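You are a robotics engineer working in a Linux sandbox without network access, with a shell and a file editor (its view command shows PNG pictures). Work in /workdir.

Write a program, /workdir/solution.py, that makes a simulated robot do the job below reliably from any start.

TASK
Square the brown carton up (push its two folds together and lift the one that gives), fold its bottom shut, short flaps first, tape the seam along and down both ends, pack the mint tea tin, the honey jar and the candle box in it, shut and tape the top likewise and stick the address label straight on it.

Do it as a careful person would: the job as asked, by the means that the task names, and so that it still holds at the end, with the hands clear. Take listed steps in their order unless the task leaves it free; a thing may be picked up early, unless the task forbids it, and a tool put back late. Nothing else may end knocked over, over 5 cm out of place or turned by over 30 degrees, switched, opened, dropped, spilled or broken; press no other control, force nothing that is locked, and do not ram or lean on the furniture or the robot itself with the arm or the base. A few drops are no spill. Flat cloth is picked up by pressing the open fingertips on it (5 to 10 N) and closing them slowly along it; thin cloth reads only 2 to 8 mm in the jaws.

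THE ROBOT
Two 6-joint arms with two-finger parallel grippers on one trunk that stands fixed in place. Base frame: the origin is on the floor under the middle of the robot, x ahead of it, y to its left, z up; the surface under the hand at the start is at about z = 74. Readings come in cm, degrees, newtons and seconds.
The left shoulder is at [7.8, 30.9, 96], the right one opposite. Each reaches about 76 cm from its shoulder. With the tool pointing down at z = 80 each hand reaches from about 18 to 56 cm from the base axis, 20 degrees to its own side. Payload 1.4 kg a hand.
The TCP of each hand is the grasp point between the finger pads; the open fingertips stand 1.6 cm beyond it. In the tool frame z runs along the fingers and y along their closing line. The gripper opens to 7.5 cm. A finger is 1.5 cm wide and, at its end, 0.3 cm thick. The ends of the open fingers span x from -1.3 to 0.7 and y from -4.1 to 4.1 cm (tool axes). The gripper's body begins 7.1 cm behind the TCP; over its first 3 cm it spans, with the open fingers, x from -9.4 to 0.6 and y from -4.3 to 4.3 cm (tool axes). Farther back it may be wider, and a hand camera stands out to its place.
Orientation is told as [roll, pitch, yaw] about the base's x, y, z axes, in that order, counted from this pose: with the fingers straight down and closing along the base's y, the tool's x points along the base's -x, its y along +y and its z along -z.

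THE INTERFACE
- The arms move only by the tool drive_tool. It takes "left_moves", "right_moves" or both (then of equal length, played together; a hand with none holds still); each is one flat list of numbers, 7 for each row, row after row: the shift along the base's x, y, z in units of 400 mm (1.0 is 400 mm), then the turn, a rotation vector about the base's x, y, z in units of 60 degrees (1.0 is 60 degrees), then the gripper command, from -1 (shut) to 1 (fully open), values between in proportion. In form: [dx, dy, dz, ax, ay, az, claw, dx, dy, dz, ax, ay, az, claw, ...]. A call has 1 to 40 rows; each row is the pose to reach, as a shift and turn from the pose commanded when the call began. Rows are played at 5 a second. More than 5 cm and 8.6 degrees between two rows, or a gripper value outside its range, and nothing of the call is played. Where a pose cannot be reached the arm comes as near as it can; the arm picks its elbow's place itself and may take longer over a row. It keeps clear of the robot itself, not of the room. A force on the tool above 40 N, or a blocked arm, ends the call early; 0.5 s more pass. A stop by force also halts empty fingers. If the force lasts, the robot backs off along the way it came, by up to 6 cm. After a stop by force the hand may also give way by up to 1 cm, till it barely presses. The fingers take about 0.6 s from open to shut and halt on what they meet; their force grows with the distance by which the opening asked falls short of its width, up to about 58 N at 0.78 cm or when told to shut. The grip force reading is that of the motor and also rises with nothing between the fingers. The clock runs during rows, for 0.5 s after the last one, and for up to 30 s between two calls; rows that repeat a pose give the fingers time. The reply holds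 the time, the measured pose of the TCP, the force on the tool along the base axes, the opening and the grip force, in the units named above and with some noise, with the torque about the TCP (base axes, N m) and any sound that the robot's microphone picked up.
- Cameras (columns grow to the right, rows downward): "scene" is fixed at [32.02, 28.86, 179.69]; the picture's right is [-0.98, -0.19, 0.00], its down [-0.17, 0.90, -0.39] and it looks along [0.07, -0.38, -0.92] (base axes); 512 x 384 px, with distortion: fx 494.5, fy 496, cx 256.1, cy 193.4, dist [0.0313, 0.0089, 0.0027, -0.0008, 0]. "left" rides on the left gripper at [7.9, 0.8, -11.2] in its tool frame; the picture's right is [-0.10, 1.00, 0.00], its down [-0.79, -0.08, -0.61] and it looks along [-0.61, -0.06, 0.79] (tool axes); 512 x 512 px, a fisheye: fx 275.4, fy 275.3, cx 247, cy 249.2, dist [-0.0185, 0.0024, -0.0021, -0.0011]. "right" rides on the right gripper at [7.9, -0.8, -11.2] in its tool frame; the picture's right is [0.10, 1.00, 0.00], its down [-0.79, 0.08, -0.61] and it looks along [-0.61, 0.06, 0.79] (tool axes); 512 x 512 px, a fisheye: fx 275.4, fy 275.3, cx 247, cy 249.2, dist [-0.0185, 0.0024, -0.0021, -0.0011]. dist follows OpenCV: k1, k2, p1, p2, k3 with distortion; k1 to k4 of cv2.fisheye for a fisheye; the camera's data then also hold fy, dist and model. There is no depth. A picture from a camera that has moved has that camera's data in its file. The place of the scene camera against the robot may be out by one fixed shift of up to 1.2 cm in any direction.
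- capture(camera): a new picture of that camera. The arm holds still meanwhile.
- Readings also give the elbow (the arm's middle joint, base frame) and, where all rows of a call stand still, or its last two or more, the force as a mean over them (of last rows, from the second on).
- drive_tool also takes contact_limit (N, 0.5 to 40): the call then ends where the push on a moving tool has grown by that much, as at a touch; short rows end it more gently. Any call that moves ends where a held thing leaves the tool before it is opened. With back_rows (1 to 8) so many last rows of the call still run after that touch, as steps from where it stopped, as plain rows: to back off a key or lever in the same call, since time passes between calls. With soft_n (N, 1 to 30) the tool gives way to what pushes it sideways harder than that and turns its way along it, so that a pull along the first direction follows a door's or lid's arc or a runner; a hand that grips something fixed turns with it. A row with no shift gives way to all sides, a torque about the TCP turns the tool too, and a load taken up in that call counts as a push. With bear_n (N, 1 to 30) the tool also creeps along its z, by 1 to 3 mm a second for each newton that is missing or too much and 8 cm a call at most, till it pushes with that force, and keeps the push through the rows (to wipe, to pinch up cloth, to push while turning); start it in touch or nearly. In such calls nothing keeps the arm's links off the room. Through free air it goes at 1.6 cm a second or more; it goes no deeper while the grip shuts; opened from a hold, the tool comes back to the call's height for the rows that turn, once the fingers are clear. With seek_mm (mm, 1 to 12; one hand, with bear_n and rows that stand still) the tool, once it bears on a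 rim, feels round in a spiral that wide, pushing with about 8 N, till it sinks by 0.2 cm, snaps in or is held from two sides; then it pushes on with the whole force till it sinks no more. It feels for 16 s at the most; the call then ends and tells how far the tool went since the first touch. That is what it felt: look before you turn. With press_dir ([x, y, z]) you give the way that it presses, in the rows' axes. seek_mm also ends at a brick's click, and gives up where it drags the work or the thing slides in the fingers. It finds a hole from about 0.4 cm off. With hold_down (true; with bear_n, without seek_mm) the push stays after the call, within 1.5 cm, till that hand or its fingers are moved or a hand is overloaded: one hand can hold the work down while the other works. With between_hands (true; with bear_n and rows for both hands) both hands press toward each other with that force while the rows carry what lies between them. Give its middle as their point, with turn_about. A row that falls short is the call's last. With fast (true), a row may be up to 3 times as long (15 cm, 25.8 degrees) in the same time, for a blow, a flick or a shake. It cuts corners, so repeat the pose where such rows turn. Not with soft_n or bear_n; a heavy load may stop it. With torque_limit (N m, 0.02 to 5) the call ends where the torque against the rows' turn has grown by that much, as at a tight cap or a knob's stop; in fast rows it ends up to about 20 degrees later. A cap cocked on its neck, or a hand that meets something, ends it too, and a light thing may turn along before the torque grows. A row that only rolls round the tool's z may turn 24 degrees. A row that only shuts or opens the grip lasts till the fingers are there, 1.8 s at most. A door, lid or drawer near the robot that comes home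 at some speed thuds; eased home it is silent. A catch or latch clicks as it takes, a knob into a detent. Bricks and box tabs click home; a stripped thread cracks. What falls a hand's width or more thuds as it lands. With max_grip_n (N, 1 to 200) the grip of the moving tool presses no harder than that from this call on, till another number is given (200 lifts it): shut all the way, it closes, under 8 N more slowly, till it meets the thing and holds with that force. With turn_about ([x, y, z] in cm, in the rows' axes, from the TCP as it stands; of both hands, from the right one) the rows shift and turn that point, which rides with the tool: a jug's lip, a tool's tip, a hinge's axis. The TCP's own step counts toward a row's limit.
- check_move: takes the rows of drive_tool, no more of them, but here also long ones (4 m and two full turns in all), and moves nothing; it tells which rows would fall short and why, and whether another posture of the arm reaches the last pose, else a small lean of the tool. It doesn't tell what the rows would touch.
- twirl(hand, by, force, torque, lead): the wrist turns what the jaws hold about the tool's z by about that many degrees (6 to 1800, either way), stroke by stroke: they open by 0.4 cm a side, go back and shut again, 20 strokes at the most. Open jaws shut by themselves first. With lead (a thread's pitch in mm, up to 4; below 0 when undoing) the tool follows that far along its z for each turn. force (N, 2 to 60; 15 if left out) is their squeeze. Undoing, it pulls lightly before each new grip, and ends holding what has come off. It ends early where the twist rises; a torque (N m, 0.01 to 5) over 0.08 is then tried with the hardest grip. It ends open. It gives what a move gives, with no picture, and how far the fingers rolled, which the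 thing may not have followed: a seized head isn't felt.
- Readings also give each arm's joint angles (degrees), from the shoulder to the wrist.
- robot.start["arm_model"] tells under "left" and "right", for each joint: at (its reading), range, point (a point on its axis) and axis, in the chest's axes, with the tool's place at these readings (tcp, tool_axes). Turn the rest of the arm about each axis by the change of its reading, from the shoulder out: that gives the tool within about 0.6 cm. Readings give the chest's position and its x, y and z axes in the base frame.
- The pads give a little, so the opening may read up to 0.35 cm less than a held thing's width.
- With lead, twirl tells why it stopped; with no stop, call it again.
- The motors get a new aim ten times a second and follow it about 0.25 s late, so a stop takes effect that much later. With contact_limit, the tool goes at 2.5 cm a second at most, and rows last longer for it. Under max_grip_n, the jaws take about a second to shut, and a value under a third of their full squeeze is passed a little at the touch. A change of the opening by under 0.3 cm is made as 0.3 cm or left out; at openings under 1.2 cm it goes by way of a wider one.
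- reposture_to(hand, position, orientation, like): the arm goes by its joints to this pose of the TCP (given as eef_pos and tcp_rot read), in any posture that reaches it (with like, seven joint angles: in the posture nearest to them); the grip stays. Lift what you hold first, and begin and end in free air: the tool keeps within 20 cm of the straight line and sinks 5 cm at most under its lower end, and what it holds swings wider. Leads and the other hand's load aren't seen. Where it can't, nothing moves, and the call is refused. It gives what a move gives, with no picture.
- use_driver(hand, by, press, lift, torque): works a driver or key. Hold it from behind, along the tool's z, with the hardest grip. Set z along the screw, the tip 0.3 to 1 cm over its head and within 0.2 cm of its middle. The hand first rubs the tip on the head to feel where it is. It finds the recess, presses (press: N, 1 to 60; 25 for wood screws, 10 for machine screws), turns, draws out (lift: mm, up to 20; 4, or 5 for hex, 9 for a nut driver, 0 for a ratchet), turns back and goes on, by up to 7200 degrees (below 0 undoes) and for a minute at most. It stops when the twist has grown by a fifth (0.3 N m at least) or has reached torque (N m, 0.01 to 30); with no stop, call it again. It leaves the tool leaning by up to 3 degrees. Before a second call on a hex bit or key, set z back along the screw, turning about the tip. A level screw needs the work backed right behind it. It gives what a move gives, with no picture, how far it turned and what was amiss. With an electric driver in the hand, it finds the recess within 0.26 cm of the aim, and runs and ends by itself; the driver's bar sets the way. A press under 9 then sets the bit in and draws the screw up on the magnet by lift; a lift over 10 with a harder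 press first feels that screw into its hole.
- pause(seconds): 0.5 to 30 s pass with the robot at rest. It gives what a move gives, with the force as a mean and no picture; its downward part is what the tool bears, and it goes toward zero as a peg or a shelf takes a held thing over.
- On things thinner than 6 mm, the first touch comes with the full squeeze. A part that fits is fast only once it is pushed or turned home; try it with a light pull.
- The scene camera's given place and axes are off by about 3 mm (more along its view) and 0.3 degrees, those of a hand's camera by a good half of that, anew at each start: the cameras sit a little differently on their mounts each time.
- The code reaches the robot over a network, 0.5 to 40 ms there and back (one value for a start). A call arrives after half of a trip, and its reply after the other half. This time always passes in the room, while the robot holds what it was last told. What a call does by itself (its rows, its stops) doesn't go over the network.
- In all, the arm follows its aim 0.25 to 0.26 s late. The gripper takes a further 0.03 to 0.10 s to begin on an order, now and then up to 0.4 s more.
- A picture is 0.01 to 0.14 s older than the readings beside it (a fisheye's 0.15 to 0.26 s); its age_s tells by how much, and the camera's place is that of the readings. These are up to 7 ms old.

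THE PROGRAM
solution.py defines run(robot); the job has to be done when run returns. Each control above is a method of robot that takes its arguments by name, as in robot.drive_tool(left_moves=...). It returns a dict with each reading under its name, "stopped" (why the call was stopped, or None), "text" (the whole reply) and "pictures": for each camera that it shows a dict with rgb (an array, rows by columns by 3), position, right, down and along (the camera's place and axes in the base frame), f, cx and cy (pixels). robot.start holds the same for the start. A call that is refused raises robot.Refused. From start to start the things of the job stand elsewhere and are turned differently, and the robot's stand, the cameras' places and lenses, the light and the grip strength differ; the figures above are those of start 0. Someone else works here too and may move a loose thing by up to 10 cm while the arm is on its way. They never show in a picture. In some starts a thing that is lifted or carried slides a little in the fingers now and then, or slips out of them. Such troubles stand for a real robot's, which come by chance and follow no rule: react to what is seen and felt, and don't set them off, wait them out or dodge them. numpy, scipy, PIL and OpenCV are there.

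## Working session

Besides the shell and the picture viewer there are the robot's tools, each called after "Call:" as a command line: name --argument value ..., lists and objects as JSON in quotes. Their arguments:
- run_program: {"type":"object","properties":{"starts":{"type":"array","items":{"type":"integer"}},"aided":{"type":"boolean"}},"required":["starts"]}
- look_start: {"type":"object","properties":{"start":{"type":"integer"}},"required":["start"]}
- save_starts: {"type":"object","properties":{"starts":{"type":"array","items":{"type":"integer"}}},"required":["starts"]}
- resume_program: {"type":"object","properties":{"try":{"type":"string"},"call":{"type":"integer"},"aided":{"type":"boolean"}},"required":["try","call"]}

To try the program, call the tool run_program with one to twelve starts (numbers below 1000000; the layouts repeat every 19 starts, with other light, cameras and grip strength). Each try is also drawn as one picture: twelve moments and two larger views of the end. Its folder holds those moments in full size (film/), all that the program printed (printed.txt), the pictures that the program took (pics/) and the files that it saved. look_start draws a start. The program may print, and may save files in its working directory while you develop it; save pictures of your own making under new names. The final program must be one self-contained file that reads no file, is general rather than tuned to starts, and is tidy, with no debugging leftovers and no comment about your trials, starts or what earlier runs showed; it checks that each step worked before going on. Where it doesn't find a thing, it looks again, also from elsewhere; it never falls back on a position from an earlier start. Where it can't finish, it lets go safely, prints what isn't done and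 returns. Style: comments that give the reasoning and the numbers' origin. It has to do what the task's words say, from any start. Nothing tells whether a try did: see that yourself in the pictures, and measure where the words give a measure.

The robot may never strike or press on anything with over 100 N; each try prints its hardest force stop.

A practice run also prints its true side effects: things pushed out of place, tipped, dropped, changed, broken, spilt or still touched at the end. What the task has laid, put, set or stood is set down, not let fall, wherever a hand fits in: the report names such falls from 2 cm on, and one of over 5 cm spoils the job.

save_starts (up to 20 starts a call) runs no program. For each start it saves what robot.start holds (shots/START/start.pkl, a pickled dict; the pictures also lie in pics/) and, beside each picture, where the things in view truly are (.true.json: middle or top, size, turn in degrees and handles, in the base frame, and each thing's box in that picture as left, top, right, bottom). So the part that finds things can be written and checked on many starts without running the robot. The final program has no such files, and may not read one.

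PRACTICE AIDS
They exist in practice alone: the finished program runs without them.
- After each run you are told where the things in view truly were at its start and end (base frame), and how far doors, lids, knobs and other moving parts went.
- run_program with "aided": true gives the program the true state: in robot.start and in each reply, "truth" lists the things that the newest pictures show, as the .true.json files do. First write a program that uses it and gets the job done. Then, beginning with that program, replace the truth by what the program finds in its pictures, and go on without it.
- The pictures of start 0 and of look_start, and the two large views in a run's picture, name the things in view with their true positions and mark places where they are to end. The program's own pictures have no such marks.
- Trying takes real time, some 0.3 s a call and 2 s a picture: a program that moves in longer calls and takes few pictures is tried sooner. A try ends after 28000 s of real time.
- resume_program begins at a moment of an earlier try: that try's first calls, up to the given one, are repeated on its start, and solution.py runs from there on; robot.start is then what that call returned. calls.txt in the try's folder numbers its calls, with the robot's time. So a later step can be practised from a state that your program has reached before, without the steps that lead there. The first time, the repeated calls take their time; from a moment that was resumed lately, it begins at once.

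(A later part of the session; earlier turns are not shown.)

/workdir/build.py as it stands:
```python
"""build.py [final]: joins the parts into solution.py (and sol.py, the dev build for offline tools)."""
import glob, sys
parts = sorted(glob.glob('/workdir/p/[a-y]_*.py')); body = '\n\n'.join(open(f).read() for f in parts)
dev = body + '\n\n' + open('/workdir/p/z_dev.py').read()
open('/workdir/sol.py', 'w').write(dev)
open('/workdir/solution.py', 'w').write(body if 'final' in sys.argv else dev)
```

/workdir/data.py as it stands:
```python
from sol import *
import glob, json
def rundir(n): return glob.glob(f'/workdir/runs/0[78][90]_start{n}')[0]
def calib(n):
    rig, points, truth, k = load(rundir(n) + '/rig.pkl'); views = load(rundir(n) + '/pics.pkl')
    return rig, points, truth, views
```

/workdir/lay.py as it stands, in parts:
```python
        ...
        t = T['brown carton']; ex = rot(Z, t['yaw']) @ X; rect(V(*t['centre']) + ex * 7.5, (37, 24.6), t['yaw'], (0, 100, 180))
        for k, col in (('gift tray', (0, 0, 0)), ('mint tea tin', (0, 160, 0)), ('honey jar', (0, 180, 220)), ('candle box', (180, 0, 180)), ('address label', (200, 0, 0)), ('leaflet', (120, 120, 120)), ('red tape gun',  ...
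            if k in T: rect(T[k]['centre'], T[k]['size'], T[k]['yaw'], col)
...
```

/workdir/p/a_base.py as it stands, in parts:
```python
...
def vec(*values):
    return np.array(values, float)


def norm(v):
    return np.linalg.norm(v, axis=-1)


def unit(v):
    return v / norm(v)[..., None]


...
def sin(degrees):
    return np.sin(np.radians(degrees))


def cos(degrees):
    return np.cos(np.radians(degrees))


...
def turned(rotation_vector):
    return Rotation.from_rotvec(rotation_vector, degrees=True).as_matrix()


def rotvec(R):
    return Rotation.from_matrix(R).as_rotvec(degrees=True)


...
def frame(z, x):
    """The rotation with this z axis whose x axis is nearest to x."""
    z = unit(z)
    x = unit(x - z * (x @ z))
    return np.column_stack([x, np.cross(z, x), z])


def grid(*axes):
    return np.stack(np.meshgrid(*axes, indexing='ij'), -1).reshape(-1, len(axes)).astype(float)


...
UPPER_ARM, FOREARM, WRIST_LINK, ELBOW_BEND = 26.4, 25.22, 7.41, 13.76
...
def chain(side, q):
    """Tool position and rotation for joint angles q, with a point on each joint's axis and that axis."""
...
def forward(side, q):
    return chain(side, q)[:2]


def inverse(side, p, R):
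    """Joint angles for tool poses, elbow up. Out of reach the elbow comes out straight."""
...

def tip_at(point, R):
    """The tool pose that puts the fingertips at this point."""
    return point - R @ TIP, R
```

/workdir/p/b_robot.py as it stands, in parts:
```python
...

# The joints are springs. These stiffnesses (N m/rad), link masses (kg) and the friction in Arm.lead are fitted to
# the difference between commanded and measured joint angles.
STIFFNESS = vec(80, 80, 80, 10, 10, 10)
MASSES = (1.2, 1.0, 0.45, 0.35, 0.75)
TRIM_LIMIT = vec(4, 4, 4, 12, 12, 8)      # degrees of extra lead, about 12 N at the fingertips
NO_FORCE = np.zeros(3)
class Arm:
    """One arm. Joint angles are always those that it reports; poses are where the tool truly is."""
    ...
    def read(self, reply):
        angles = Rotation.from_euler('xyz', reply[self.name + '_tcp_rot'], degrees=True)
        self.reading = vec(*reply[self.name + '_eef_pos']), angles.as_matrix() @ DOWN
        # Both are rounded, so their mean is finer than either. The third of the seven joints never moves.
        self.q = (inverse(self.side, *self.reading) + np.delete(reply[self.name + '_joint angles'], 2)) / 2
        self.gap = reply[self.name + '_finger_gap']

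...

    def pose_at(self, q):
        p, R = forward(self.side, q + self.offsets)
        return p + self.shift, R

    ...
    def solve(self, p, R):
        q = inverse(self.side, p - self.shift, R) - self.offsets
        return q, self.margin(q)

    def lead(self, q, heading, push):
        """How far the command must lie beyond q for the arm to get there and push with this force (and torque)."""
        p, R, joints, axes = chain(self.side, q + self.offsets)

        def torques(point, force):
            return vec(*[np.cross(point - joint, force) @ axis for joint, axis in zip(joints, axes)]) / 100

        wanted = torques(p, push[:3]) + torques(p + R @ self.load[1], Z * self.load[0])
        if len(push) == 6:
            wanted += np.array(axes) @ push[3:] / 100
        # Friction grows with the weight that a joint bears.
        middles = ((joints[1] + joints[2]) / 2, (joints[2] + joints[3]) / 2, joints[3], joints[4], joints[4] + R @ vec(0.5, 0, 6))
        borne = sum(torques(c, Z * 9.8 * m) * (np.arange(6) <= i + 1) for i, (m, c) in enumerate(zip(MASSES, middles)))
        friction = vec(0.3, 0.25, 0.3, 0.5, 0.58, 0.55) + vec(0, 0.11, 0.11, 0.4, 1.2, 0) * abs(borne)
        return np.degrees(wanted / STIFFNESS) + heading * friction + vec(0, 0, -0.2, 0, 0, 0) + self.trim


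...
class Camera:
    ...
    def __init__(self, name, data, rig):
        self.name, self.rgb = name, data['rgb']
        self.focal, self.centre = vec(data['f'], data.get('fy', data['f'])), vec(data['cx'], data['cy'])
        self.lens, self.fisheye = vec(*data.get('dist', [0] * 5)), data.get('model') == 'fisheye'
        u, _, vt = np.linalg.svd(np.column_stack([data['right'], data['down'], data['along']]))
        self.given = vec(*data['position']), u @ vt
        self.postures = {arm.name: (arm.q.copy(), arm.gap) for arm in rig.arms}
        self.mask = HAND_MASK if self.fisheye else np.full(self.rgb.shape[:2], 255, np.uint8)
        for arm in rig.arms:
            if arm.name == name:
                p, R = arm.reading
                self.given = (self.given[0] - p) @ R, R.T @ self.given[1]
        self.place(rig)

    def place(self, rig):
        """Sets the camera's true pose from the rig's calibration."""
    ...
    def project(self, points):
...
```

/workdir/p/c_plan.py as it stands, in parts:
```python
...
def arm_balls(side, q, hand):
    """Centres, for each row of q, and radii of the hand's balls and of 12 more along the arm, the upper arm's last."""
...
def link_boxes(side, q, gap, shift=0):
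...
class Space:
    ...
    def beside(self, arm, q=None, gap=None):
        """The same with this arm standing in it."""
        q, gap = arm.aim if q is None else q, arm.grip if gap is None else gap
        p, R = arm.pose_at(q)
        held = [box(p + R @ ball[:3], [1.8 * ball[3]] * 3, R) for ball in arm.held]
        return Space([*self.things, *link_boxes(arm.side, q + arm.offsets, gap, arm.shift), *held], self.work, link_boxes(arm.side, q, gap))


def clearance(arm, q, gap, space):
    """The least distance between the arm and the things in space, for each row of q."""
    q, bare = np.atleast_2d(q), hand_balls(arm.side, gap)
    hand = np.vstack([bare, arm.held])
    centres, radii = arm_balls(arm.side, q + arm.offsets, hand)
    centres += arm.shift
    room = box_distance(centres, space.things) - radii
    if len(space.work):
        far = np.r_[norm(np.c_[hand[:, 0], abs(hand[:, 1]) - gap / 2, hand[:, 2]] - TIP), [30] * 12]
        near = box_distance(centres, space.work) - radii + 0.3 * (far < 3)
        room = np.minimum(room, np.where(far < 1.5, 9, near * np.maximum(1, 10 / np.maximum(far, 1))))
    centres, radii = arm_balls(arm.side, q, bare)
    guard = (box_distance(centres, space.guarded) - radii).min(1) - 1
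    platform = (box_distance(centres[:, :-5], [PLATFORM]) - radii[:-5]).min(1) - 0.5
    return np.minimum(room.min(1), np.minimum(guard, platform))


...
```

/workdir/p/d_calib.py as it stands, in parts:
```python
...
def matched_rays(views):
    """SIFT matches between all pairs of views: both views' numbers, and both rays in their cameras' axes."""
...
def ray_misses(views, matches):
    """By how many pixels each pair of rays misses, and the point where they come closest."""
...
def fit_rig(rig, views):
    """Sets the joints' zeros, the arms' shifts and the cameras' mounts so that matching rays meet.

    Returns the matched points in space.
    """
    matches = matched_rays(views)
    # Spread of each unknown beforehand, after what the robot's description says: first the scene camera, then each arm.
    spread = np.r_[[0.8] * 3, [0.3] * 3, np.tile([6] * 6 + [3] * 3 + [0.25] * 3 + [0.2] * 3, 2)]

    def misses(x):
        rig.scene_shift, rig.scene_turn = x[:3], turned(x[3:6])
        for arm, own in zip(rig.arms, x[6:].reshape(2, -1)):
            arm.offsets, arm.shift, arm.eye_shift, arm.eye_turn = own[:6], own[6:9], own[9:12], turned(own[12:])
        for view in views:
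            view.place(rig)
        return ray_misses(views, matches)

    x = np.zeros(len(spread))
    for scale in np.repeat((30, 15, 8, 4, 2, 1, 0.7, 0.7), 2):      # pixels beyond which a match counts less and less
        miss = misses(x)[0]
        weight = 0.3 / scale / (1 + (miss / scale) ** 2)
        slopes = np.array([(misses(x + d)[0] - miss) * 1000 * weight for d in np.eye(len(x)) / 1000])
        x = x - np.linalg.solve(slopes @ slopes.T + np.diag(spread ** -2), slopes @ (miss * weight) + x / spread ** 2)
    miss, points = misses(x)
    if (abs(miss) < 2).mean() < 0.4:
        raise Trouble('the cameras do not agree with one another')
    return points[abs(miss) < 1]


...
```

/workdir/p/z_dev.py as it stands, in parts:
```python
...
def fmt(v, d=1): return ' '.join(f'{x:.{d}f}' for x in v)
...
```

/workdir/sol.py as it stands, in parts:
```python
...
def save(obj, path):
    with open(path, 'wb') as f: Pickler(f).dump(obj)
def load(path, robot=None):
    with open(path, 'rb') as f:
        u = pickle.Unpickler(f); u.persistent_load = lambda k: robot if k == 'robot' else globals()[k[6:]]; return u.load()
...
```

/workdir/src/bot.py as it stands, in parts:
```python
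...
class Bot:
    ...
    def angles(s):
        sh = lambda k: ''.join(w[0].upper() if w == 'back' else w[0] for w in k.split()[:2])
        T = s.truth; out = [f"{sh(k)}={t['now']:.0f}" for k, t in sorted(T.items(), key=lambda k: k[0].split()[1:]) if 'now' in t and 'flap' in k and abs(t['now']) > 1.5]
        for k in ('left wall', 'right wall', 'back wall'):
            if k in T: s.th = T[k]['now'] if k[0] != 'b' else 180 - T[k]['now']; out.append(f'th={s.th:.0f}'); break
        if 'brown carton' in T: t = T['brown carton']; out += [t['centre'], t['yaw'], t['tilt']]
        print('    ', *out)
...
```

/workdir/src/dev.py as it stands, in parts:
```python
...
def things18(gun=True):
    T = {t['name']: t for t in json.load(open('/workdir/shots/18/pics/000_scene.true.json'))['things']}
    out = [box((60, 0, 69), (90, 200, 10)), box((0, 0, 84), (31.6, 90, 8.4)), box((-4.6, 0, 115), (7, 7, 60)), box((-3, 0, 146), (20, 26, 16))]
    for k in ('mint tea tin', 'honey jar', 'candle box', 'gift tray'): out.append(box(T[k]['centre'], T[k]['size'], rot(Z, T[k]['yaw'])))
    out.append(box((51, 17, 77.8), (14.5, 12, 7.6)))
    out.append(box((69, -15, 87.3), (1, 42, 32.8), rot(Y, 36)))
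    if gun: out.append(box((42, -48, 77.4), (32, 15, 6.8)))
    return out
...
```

```bash
cd /workdir && sed -i "s#return glob.glob(f'/workdir/runs/0\[78\]\[90\]_start{n}')\[0\]#return f'/workdir/runs/{79 if n < 10 else 80:03d}_start{n}'#" data.py && cat > t.py <<'EOF'
from data import *
import pickle
def grav(side, q):
    p, R, joints, axes = chain(side, q)
    tq = lambda c, f: vec(*[np.cross(c - j, f) @ a for j, a in zip(joints, axes)]) / 100
    mid = ((joints[1] + joints[2]) / 2, (joints[2] + joints[3]) / 2, joints[3], joints[4], joints[4] + R @ vec(0.5, 0, 6))
    return -sum(tq(c, Z * 9.8 * m) * (np.arange(6) <= i + 1) for i, (m, c) in enumerate(zip(MASSES, mid)))
def fit(n, use, eye=0.25):
    rig, points, truth, views = calib(n); m = matched_rays(views) if n not in M else M[n]; M[n] = m
    m = tuple(x[::3] for x in m)
    Q = [v.postures[v.name][0] if v.name != 'scene' else None for v in views]
    G = [grav(getattr(rig, v.name).side, q) if q is not None else None for v, q in zip(views, Q)]
    D = [None if q is None else np.sign(q - Q[i - 1]) if Q[i - 1] is not None and views[i - 1].name == views[i].name else np.zeros(6) for i, q in enumerate(Q)]
    spread = np.r_[[0.8] * 3, [0.3] * 3, np.tile([6] * 6 + [3] * 3 + [eye] * 3 + [0.2] * 3, 2), [1.0 if 'sag' in use else 1e-4] * 6, [0.5 if 'back' in use else 1e-4] * 6]
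    x = np.r_[rig.scene_shift, rotvec(rig.scene_turn), np.concatenate([np.r_[a.offsets, a.shift, a.eye_shift, rotvec(a.eye_turn)] for a in rig.arms]), np.zeros(12)]
    def misses(x):
        rig.scene_shift, rig.scene_turn = x[:3], turned(x[3:6])
        for arm, own in zip(rig.arms, x[6:36].reshape(2, -1)):
            arm.offsets, arm.shift, arm.eye_shift, arm.eye_turn = own[:6], own[6:9], own[9:12], turned(own[12:])
        for v, q, g, d in zip(views, Q, G, D):
            if q is not None: v.postures[v.name] = (q + g * x[36:42] + d * x[42:48], 0)
            v.place(rig)
        return ray_misses(views, m)
    for scale in (2, 1, 1, 0.7, 0.7, 0.7, 0.7, 0.7):
        miss = misses(x)[0]; w = 0.5 / scale / (1 + (miss / scale) ** 2)
        S = np.array([(misses(x + d)[0] - miss) * 1000 * w for d in np.eye(len(x)) / 1000])
        x = x - np.linalg.solve(S @ S.T + np.diag(spread ** -2), S @ (miss * w) + x / spread ** 2)
    miss, P = misses(x); ok = abs(miss) < 1; t = truth['address label']; near = ok & (norm((P - vec(*t['centre']))[:, :2]) < 4.5) & (abs(P[:, 2] - 81.5) < 2.5)
    print(n, use, 'med %.2f' % np.median(abs(miss[abs(miss) < 3])), 'eye', fmt(x[15:18], 2), '|', fmt(x[30:33], 2), 'sag', fmt(x[36:42], 2), 'back', fmt(x[42:], 2), 'label %.2f' % np.median(P[near, 2]), 'off2 %.1f %.1f' % (x[7], x[22]), flush=True)
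M = {}
for n in (2, 7, 12, 17, 18):
    for use in ([], ['sag'], ['sag', 'back']): fit(n, use)
EOF
python3 t.py
```

```text
2 [] med 0.55 eye 0.05 0.12 -0.60 | -0.11 0.06 -0.28 sag 0.00 0.00 0.00 0.00 -0.00 0.00 back -0.00 -0.00 0.00 -0.00 -0.00 -0.00 label 82.02 off2 0.9 0.8
2 ['sag'] med 0.50 eye -0.11 0.09 -0.32 | -0.27 0.03 -0.06 sag 0.00 0.06 0.07 0.53 1.02 0.40 back -0.00 -0.00 0.00 0.00 -0.00 -0.00 label 82.66 off2 -0.3 -0.1
2 ['sag', 'back'] med 0.37 eye -0.13 0.09 -0.34 | -0.29 0.03 0.08 sag 0.00 0.05 0.09 0.57 1.12 -0.26 back -0.14 -0.02 0.04 -0.01 -0.10 -0.23 label 82.64 off2 0.3 0.5
7 [] med 0.52 eye -0.09 0.14 -0.27 | 0.10 0.15 -0.51 sag 0.00 0.00 0.00 0.00 -0.00 0.00 back -0.00 -0.00 0.00 -0.00 0.00 -0.00 label 82.00 off2 1.1 0.4
7 ['sag'] med 0.46 eye -0.13 0.14 -0.01 | 0.04 0.11 -0.29 sag 0.00 0.03 0.03 0.53 0.68 0.12 back -0.00 -0.00 0.00 -0.00 0.00 -0.00 label 82.07 off2 0.7 0.3
7 ['sag', 'back'] med 0.34 eye -0.16 0.21 0.02 | 0.02 0.10 -0.12 sag 0.00 0.04 0.08 0.59 0.99 -0.22 back -0.14 -0.05 0.03 -0.03 -0.04 -0.11 label 82.13 off2 0.8 0.5
12 [] med 0.51 eye -0.00 0.14 -0.20 | 0.32 0.01 -0.58 sag 0.00 0.00 0.00 0.00 -0.00 0.00 back -0.00 -0.00 0.00 -0.00 0.00 -0.00 label 82.84 off2 0.5 0.4
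12 ['sag'] med 0.41 eye -0.18 0.16 0.12 | 0.09 0.01 -0.35 sag 0.00 0.05 0.10 0.48 0.62 0.69 back -0.00 -0.00 0.00 -0.00 -0.00 -0.00 label 82.73 off2 -0.8 -0.9
12 ['sag', 'back'] med 0.31 eye -0.20 0.21 0.09 | 0.09 0.03 -0.30 sag 0.00 0.05 0.09 0.42 0.83 0.17 back -0.12 -0.04 0.03 -0.06 -0.13 -0.16 label 82.88 off2 -0.3 -0.7
17 [] med 0.47 eye -0.07 0.01 -0.38 | 0.07 0.06 -0.72 sag 0.00 0.00 0.00 0.00 -0.00 0.00 back -0.00 -0.00 0.00 -0.00 0.00 -0.00 label 81.59 off2 1.3 0.3
17 ['sag'] med 0.43 eye -0.21 0.02 -0.02 | -0.01 0.07 -0.49 sag 0.00 0.05 0.07 0.50 0.87 0.50 back -0.00 -0.00 0.00 -0.00 0.00 -0.00 label 82.10 off2 0.0 -0.2
17 ['sag', 'back'] med 0.33 eye -0.17 0.05 -0.02 | 0.04 -0.02 -0.37 sag 0.00 0.04 0.06 0.50 1.11 -0.01 back -0.13 -0.05 0.02 -0.05 -0.05 -0.15 label 81.94 off2 1.0 0.6
18 [] med 0.69 eye 0.08 0.20 -0.31 | 0.21 0.11 -0.69 sag 0.00 0.00 0.00 0.00 -0.00 0.00 back -0.00 -0.00 0.00 -0.00 -0.00 -0.00 label 82.20 off2 0.7 0.5
18 ['sag'] med 0.61 eye -0.02 0.18 -0.00 | 0.10 0.09 -0.41 sag 0.00 0.03 0.10 0.58 0.48 0.41 back -0.00 -0.00 0.00 -0.00 -0.00 -0.00 label 82.33 off2 0.2 0.2
18 ['sag', 'back'] med 0.45 eye -0.02 0.19 0.01 | 0.04 0.03 -0.36 sag 0.00 0.01 -0.00 0.66 0.50 -0.08 back -0.19 -0.06 -0.03 -0.02 -0.10 -0.23 label 82.22 off2 0.7 0.9
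```

```bash
cd /workdir && python3 - <<'EOF'
import re
def sub(path, a, b, count=1):
    s = open(path).read(); assert a in s, (path, a); open(path, 'w').write(s.replace(a, b) if count == 0 else s.replace(a, b, count))
sub('p/a_base.py', '''def tip_at(point, R):''', '''def weight_torques(q):
    """What the arm's own weight puts on each joint, in N m."""
    pitch = q[..., 1:4].sum(-1)
    wrist = (0.8 + 0.44 * sin(q[..., 4])) * sin(pitch)
    elbow = wrist + 5.07 * sin(q[..., 1] + q[..., 2] - ELBOW_BEND)
    return np.stack([0 * pitch, elbow + 8.1 * sin(q[..., 1]), elbow, wrist, -0.44 * cos(pitch) * cos(q[..., 4]), 0 * pitch], -1)


def tip_at(point, R):''')
sub('p/b_robot.py', '''# The joints are springs. These stiffnesses (N m/rad), link masses (kg) and the friction in Arm.lead are fitted to
# the difference between commanded and measured joint angles.
STIFFNESS = vec(80, 80, 80, 10, 10, 10)
MASSES = (1.2, 1.0, 0.45, 0.35, 0.75)
''', '''# The joints are springs. These stiffnesses (N m/rad) and the friction in Arm.lead are fitted to the difference
# between commanded and measured joint angles; the gears' give (degrees per N m) and play to the cameras' places.
STIFFNESS = vec(80, 80, 80, 10, 10, 10)
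GIVE = vec(0, 0.045, 0.08, 0.53, 0.9, 0)
PLAY = vec(0.14, 0.04, 0, 0.04, 0.08, 0.17)
''')
sub('p/b_robot.py', '''    def pose_at(self, q):
        p, R = forward(self.side, q + self.offsets)''', '''    def true(self, q):
        return q + self.offsets + GIVE * weight_torques(q + self.offsets)

    def pose_at(self, q):
        p, R = forward(self.side, self.true(q))''')
sub('p/b_robot.py', '''        q = inverse(self.side, p - self.shift, R) - self.offsets
''', '''        q = inverse(self.side, p - self.shift, R)
        q = q - GIVE * weight_torques(q) - self.offsets
''')
sub('p/b_robot.py', '''        middles = ((joints[1] + joints[2]) / 2, (joints[2] + joints[3]) / 2, joints[3], joints[4], joints[4] + R @ vec(0.5, 0, 6))
        borne = sum(torques(c, Z * 9.8 * m) * (np.arange(6) <= i + 1) for i, (m, c) in enumerate(zip(MASSES, middles)))
''', '''        borne = weight_torques(q + self.offsets)
''')
sub('p/b_robot.py', '''        self.postures = {arm.name: (arm.q.copy(), arm.gap) for arm in rig.arms}''', '''        self.postures = {arm.name: (arm.q - PLAY * arm.heading, arm.gap) for arm in rig.arms}''')
sub('p/c_plan.py', 'link_boxes(arm.side, q + arm.offsets, gap, arm.shift)', 'link_boxes(arm.side, arm.true(q), gap, arm.shift)')
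sub('p/c_plan.py', 'arm_balls(arm.side, q + arm.offsets, hand)', 'arm_balls(arm.side, arm.true(q), hand)')
sub('p/d_calib.py', '[0.25] * 3 + [0.2] * 3', '[0.15] * 3 + [0.2] * 3')
EOF
python3 build.py && cat > t.py <<'EOF'
from data import *
os.makedirs('cal', exist_ok=True)
for n in map(int, sys.argv[1:]):
    rig, points, truth, k = load(rundir(n) + '/rig.pkl'); views = load(rundir(n) + '/pics.pkl')
    for i, v in enumerate(views):
        if v.name != 'scene' and views[i - 1].name == v.name: v.d = np.sign(v.postures[v.name][0] - views[i - 1].postures[v.name][0])
    for v in views:
        if hasattr(v, 'd'): v.postures[v.name] = (v.postures[v.name][0] - PLAY * v.d, 0)
    P = fit_rig(rig, views); t = truth['address label']; near = (norm((P - vec(*t['centre']))[:, :2]) < 4.5) & (abs(P[:, 2] - 81.5) < 2.5)
    print(n, len(P), [fmt(a.eye_shift, 2) for a in rig.arms], 'label %.2f' % np.median(P[near, 2]), flush=True)
    save((rig, P, truth, views), f'cal/{n}.pkl')
EOF
(OMP_NUM_THREADS=1 python3 t.py 0 1 2 3 4 5 6 7 8 9 > a.txt &  OMP_NUM_THREADS=1 python3 t.py 10 11 12 13 14 15 16 17 18 > b.txt; wait); cat a.txt b.txt
cat > data.py <<'EOF'
from sol import *
import glob, json
def rundir(n): return f'/workdir/runs/{79 if n < 10 else 80:03d}_start{n}'
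def calib(n): return load(f'/workdir/cal/{n}.pkl')
def show(ims, cols, path='v/a.png', scale=1):
    ims = [np.clip(i, 0, 255).astype(np.uint8) for i in ims]; ims = [np.dstack([i] * 3) if i.ndim == 2 else i for i in ims]
    h, w = max(i.shape[0] for i in ims), max(i.shape[1] for i in ims); rows = -(-len(ims) // cols); out = np.zeros((rows * h, cols * w, 3), np.uint8)
    for k, i in enumerate(ims): out[k // cols * h:k // cols * h + i.shape[0], k % cols * w:k % cols * w + i.shape[1]] = i
    if scale != 1: out = cv2.resize(out, None, fx=scale, fy=scale, interpolation=cv2.INTER_AREA if scale < 1 else cv2.INTER_CUBIC)
    cv2.imwrite(path, out[..., ::-1])
EOF
```

```text
0 7447 ['-0.06 -0.02 -0.05', '-0.01 0.03 0.15'] label 82.58
1 8971 ['-0.24 0.14 0.10', '-0.14 -0.01 0.12'] label 82.84
2 8956 ['-0.11 0.09 -0.32', '-0.30 0.02 0.07'] label 82.72
3 10115 ['0.02 0.17 -0.10', '-0.20 0.13 -0.03'] label 82.51
4 7179 ['-0.32 -0.06 0.05', '-0.10 0.09 -0.04'] label 82.38
5 9891 ['-0.49 0.01 0.17', '0.11 -0.05 -0.26'] label 82.93
6 8625 ['-0.30 -0.01 0.04', '0.08 0.09 -0.20'] label 82.00
7 7163 ['-0.18 0.15 0.02', '-0.04 0.10 -0.10'] label 82.18
8 9494 ['0.11 0.20 -0.14', '-0.40 0.09 -0.05'] label 82.20
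9 8379 ['-0.25 0.09 0.08', '-0.26 -0.06 -0.07'] label 82.68
10 7682 ['-0.31 0.02 -0.05', '-0.24 0.12 0.08'] label 82.12
11 9119 ['-0.11 0.00 -0.20', '-0.25 0.06 0.11'] label 82.42
12 7354 ['-0.22 0.16 0.08', '0.06 0.00 -0.24'] label 83.26
13 9172 ['-0.33 -0.02 0.23', '-0.36 0.03 -0.18'] label 82.94
14 7077 ['-0.24 0.04 -0.11', '-0.05 -0.10 -0.17'] label 82.37
15 8594 ['-0.16 0.09 0.03', '-0.16 0.07 -0.17'] label 82.64
16 10260 ['-0.20 0.10 0.05', '-0.21 -0.04 -0.09'] label 82.30
17 9104 ['-0.19 0.01 -0.01', '-0.02 -0.02 -0.31'] label 82.30
18 7170 ['-0.05 0.18 0.02', '0.03 0.04 -0.27'] label 82.01
```

```bash
cd /workdir && cat > t.py <<'EOF'
from data import *
def mosaic(views, z, res=0.3):
    xs, ys = np.arange(85, 5, -res), np.arange(50, -78, -res)
    P = np.stack([*np.meshgrid(xs, ys, indexing='ij'), np.full((len(xs), len(ys)), z)], -1); S = []
    for v in views:
        uv = v.project(P).astype(np.float32); im = cv2.remap(v.rgb, uv, None, cv2.INTER_LINEAR).astype(np.float32)
        ok = cv2.remap(v.mask, uv, None, cv2.INTER_NEAREST) > 0; d = P - v.p; ok &= (-d[..., 2] / norm(d) > 0.45)
        im[~ok] = np.nan; S.append(im)
    return np.nan_to_num(np.nanmedian(S, 0))
import warnings; warnings.simplefilter('ignore')
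ims = []
for n in (0, 1, 5, 6, 9, 10, 11, 14, 17):
    rig, P, truth, views = calib(n); ims.append(mosaic(views, 76))
show(ims, 3)
EOF
python3 t.py
```

```text
(no output)
```

View /workdir/v/a.png

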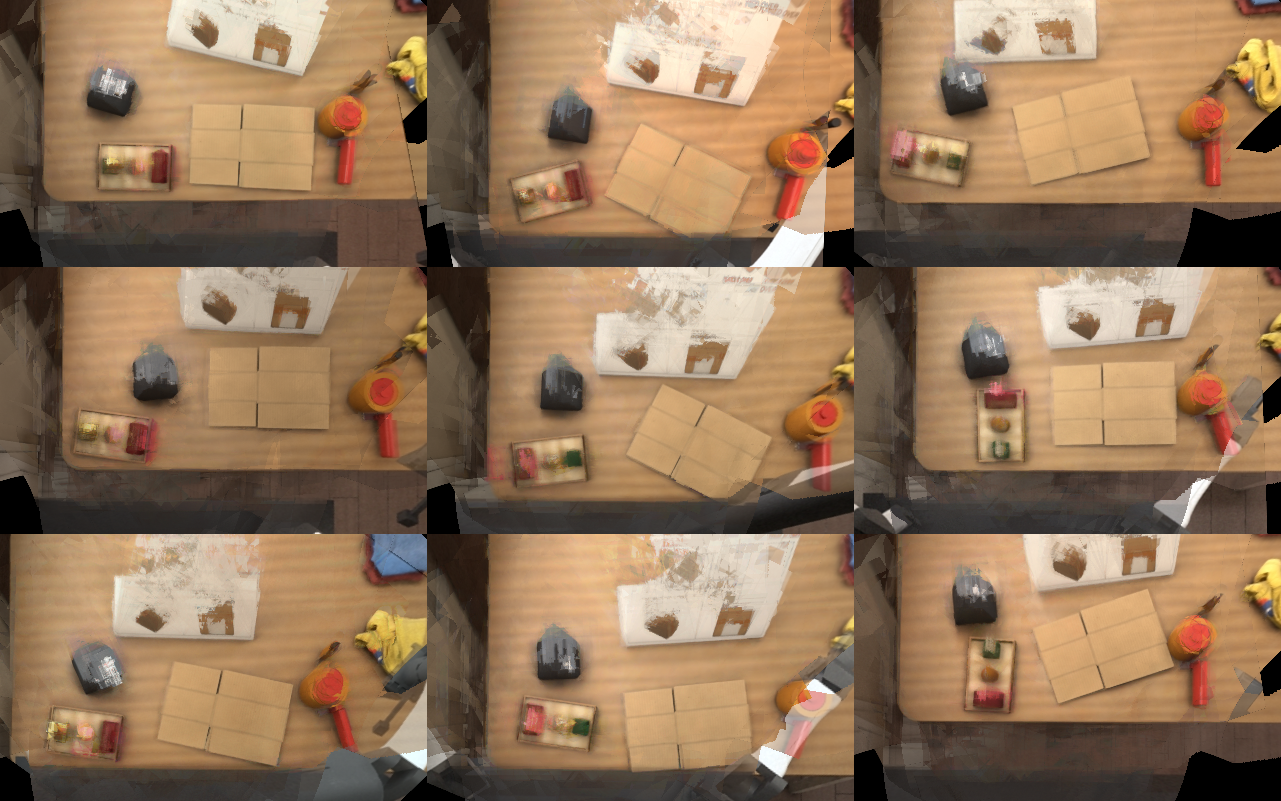

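```bash
cd /workdir && cat > t.py <<'EOF'
from data import *
def crop(v, c, r, size=250):
    # a virtual pinhole view toward c, upright
    d = unit(c - v.p); R = frame(d, np.cross(d, Z)); s = np.linspace(-r, r, size)
    P = c + s[None, :, None] * R[:, 0] + s[:, None, None] * R[:, 1]
    return cv2.remap(v.rgb, v.project(P).astype(np.float32), None, cv2.INTER_CUBIC)
ims = []
for name, r in (('honey jar', 13), ('address label', 10), ('red tape gun', 17)):
    for n in (0, 6, 9, 11, 17):
        rig, P, truth, views = calib(n); c = vec(*truth[name]['centre'])
        ok = [v for v in views if all((u := v.project(c + e).astype(int)).min() >= 0 and u.max() < 512 and u[1] < v.mask.shape[0] and v.mask[u[1], u[0]] for e in grid([-.6, 0, .6], [-.6, 0, .6], [0]) * r)]
        v = min(ok, key=lambda v: norm(v.p - c)); ims.append(crop(v, c, r)); cv2.putText(ims[-1], f'{v.name} {norm(v.p - c):.0f} n={len(ok)}', (3, 14), 0, 0.5, (255, 255, 0))
show(ims, 5)
EOF
python3 t.py
```

```text
(no output)
```

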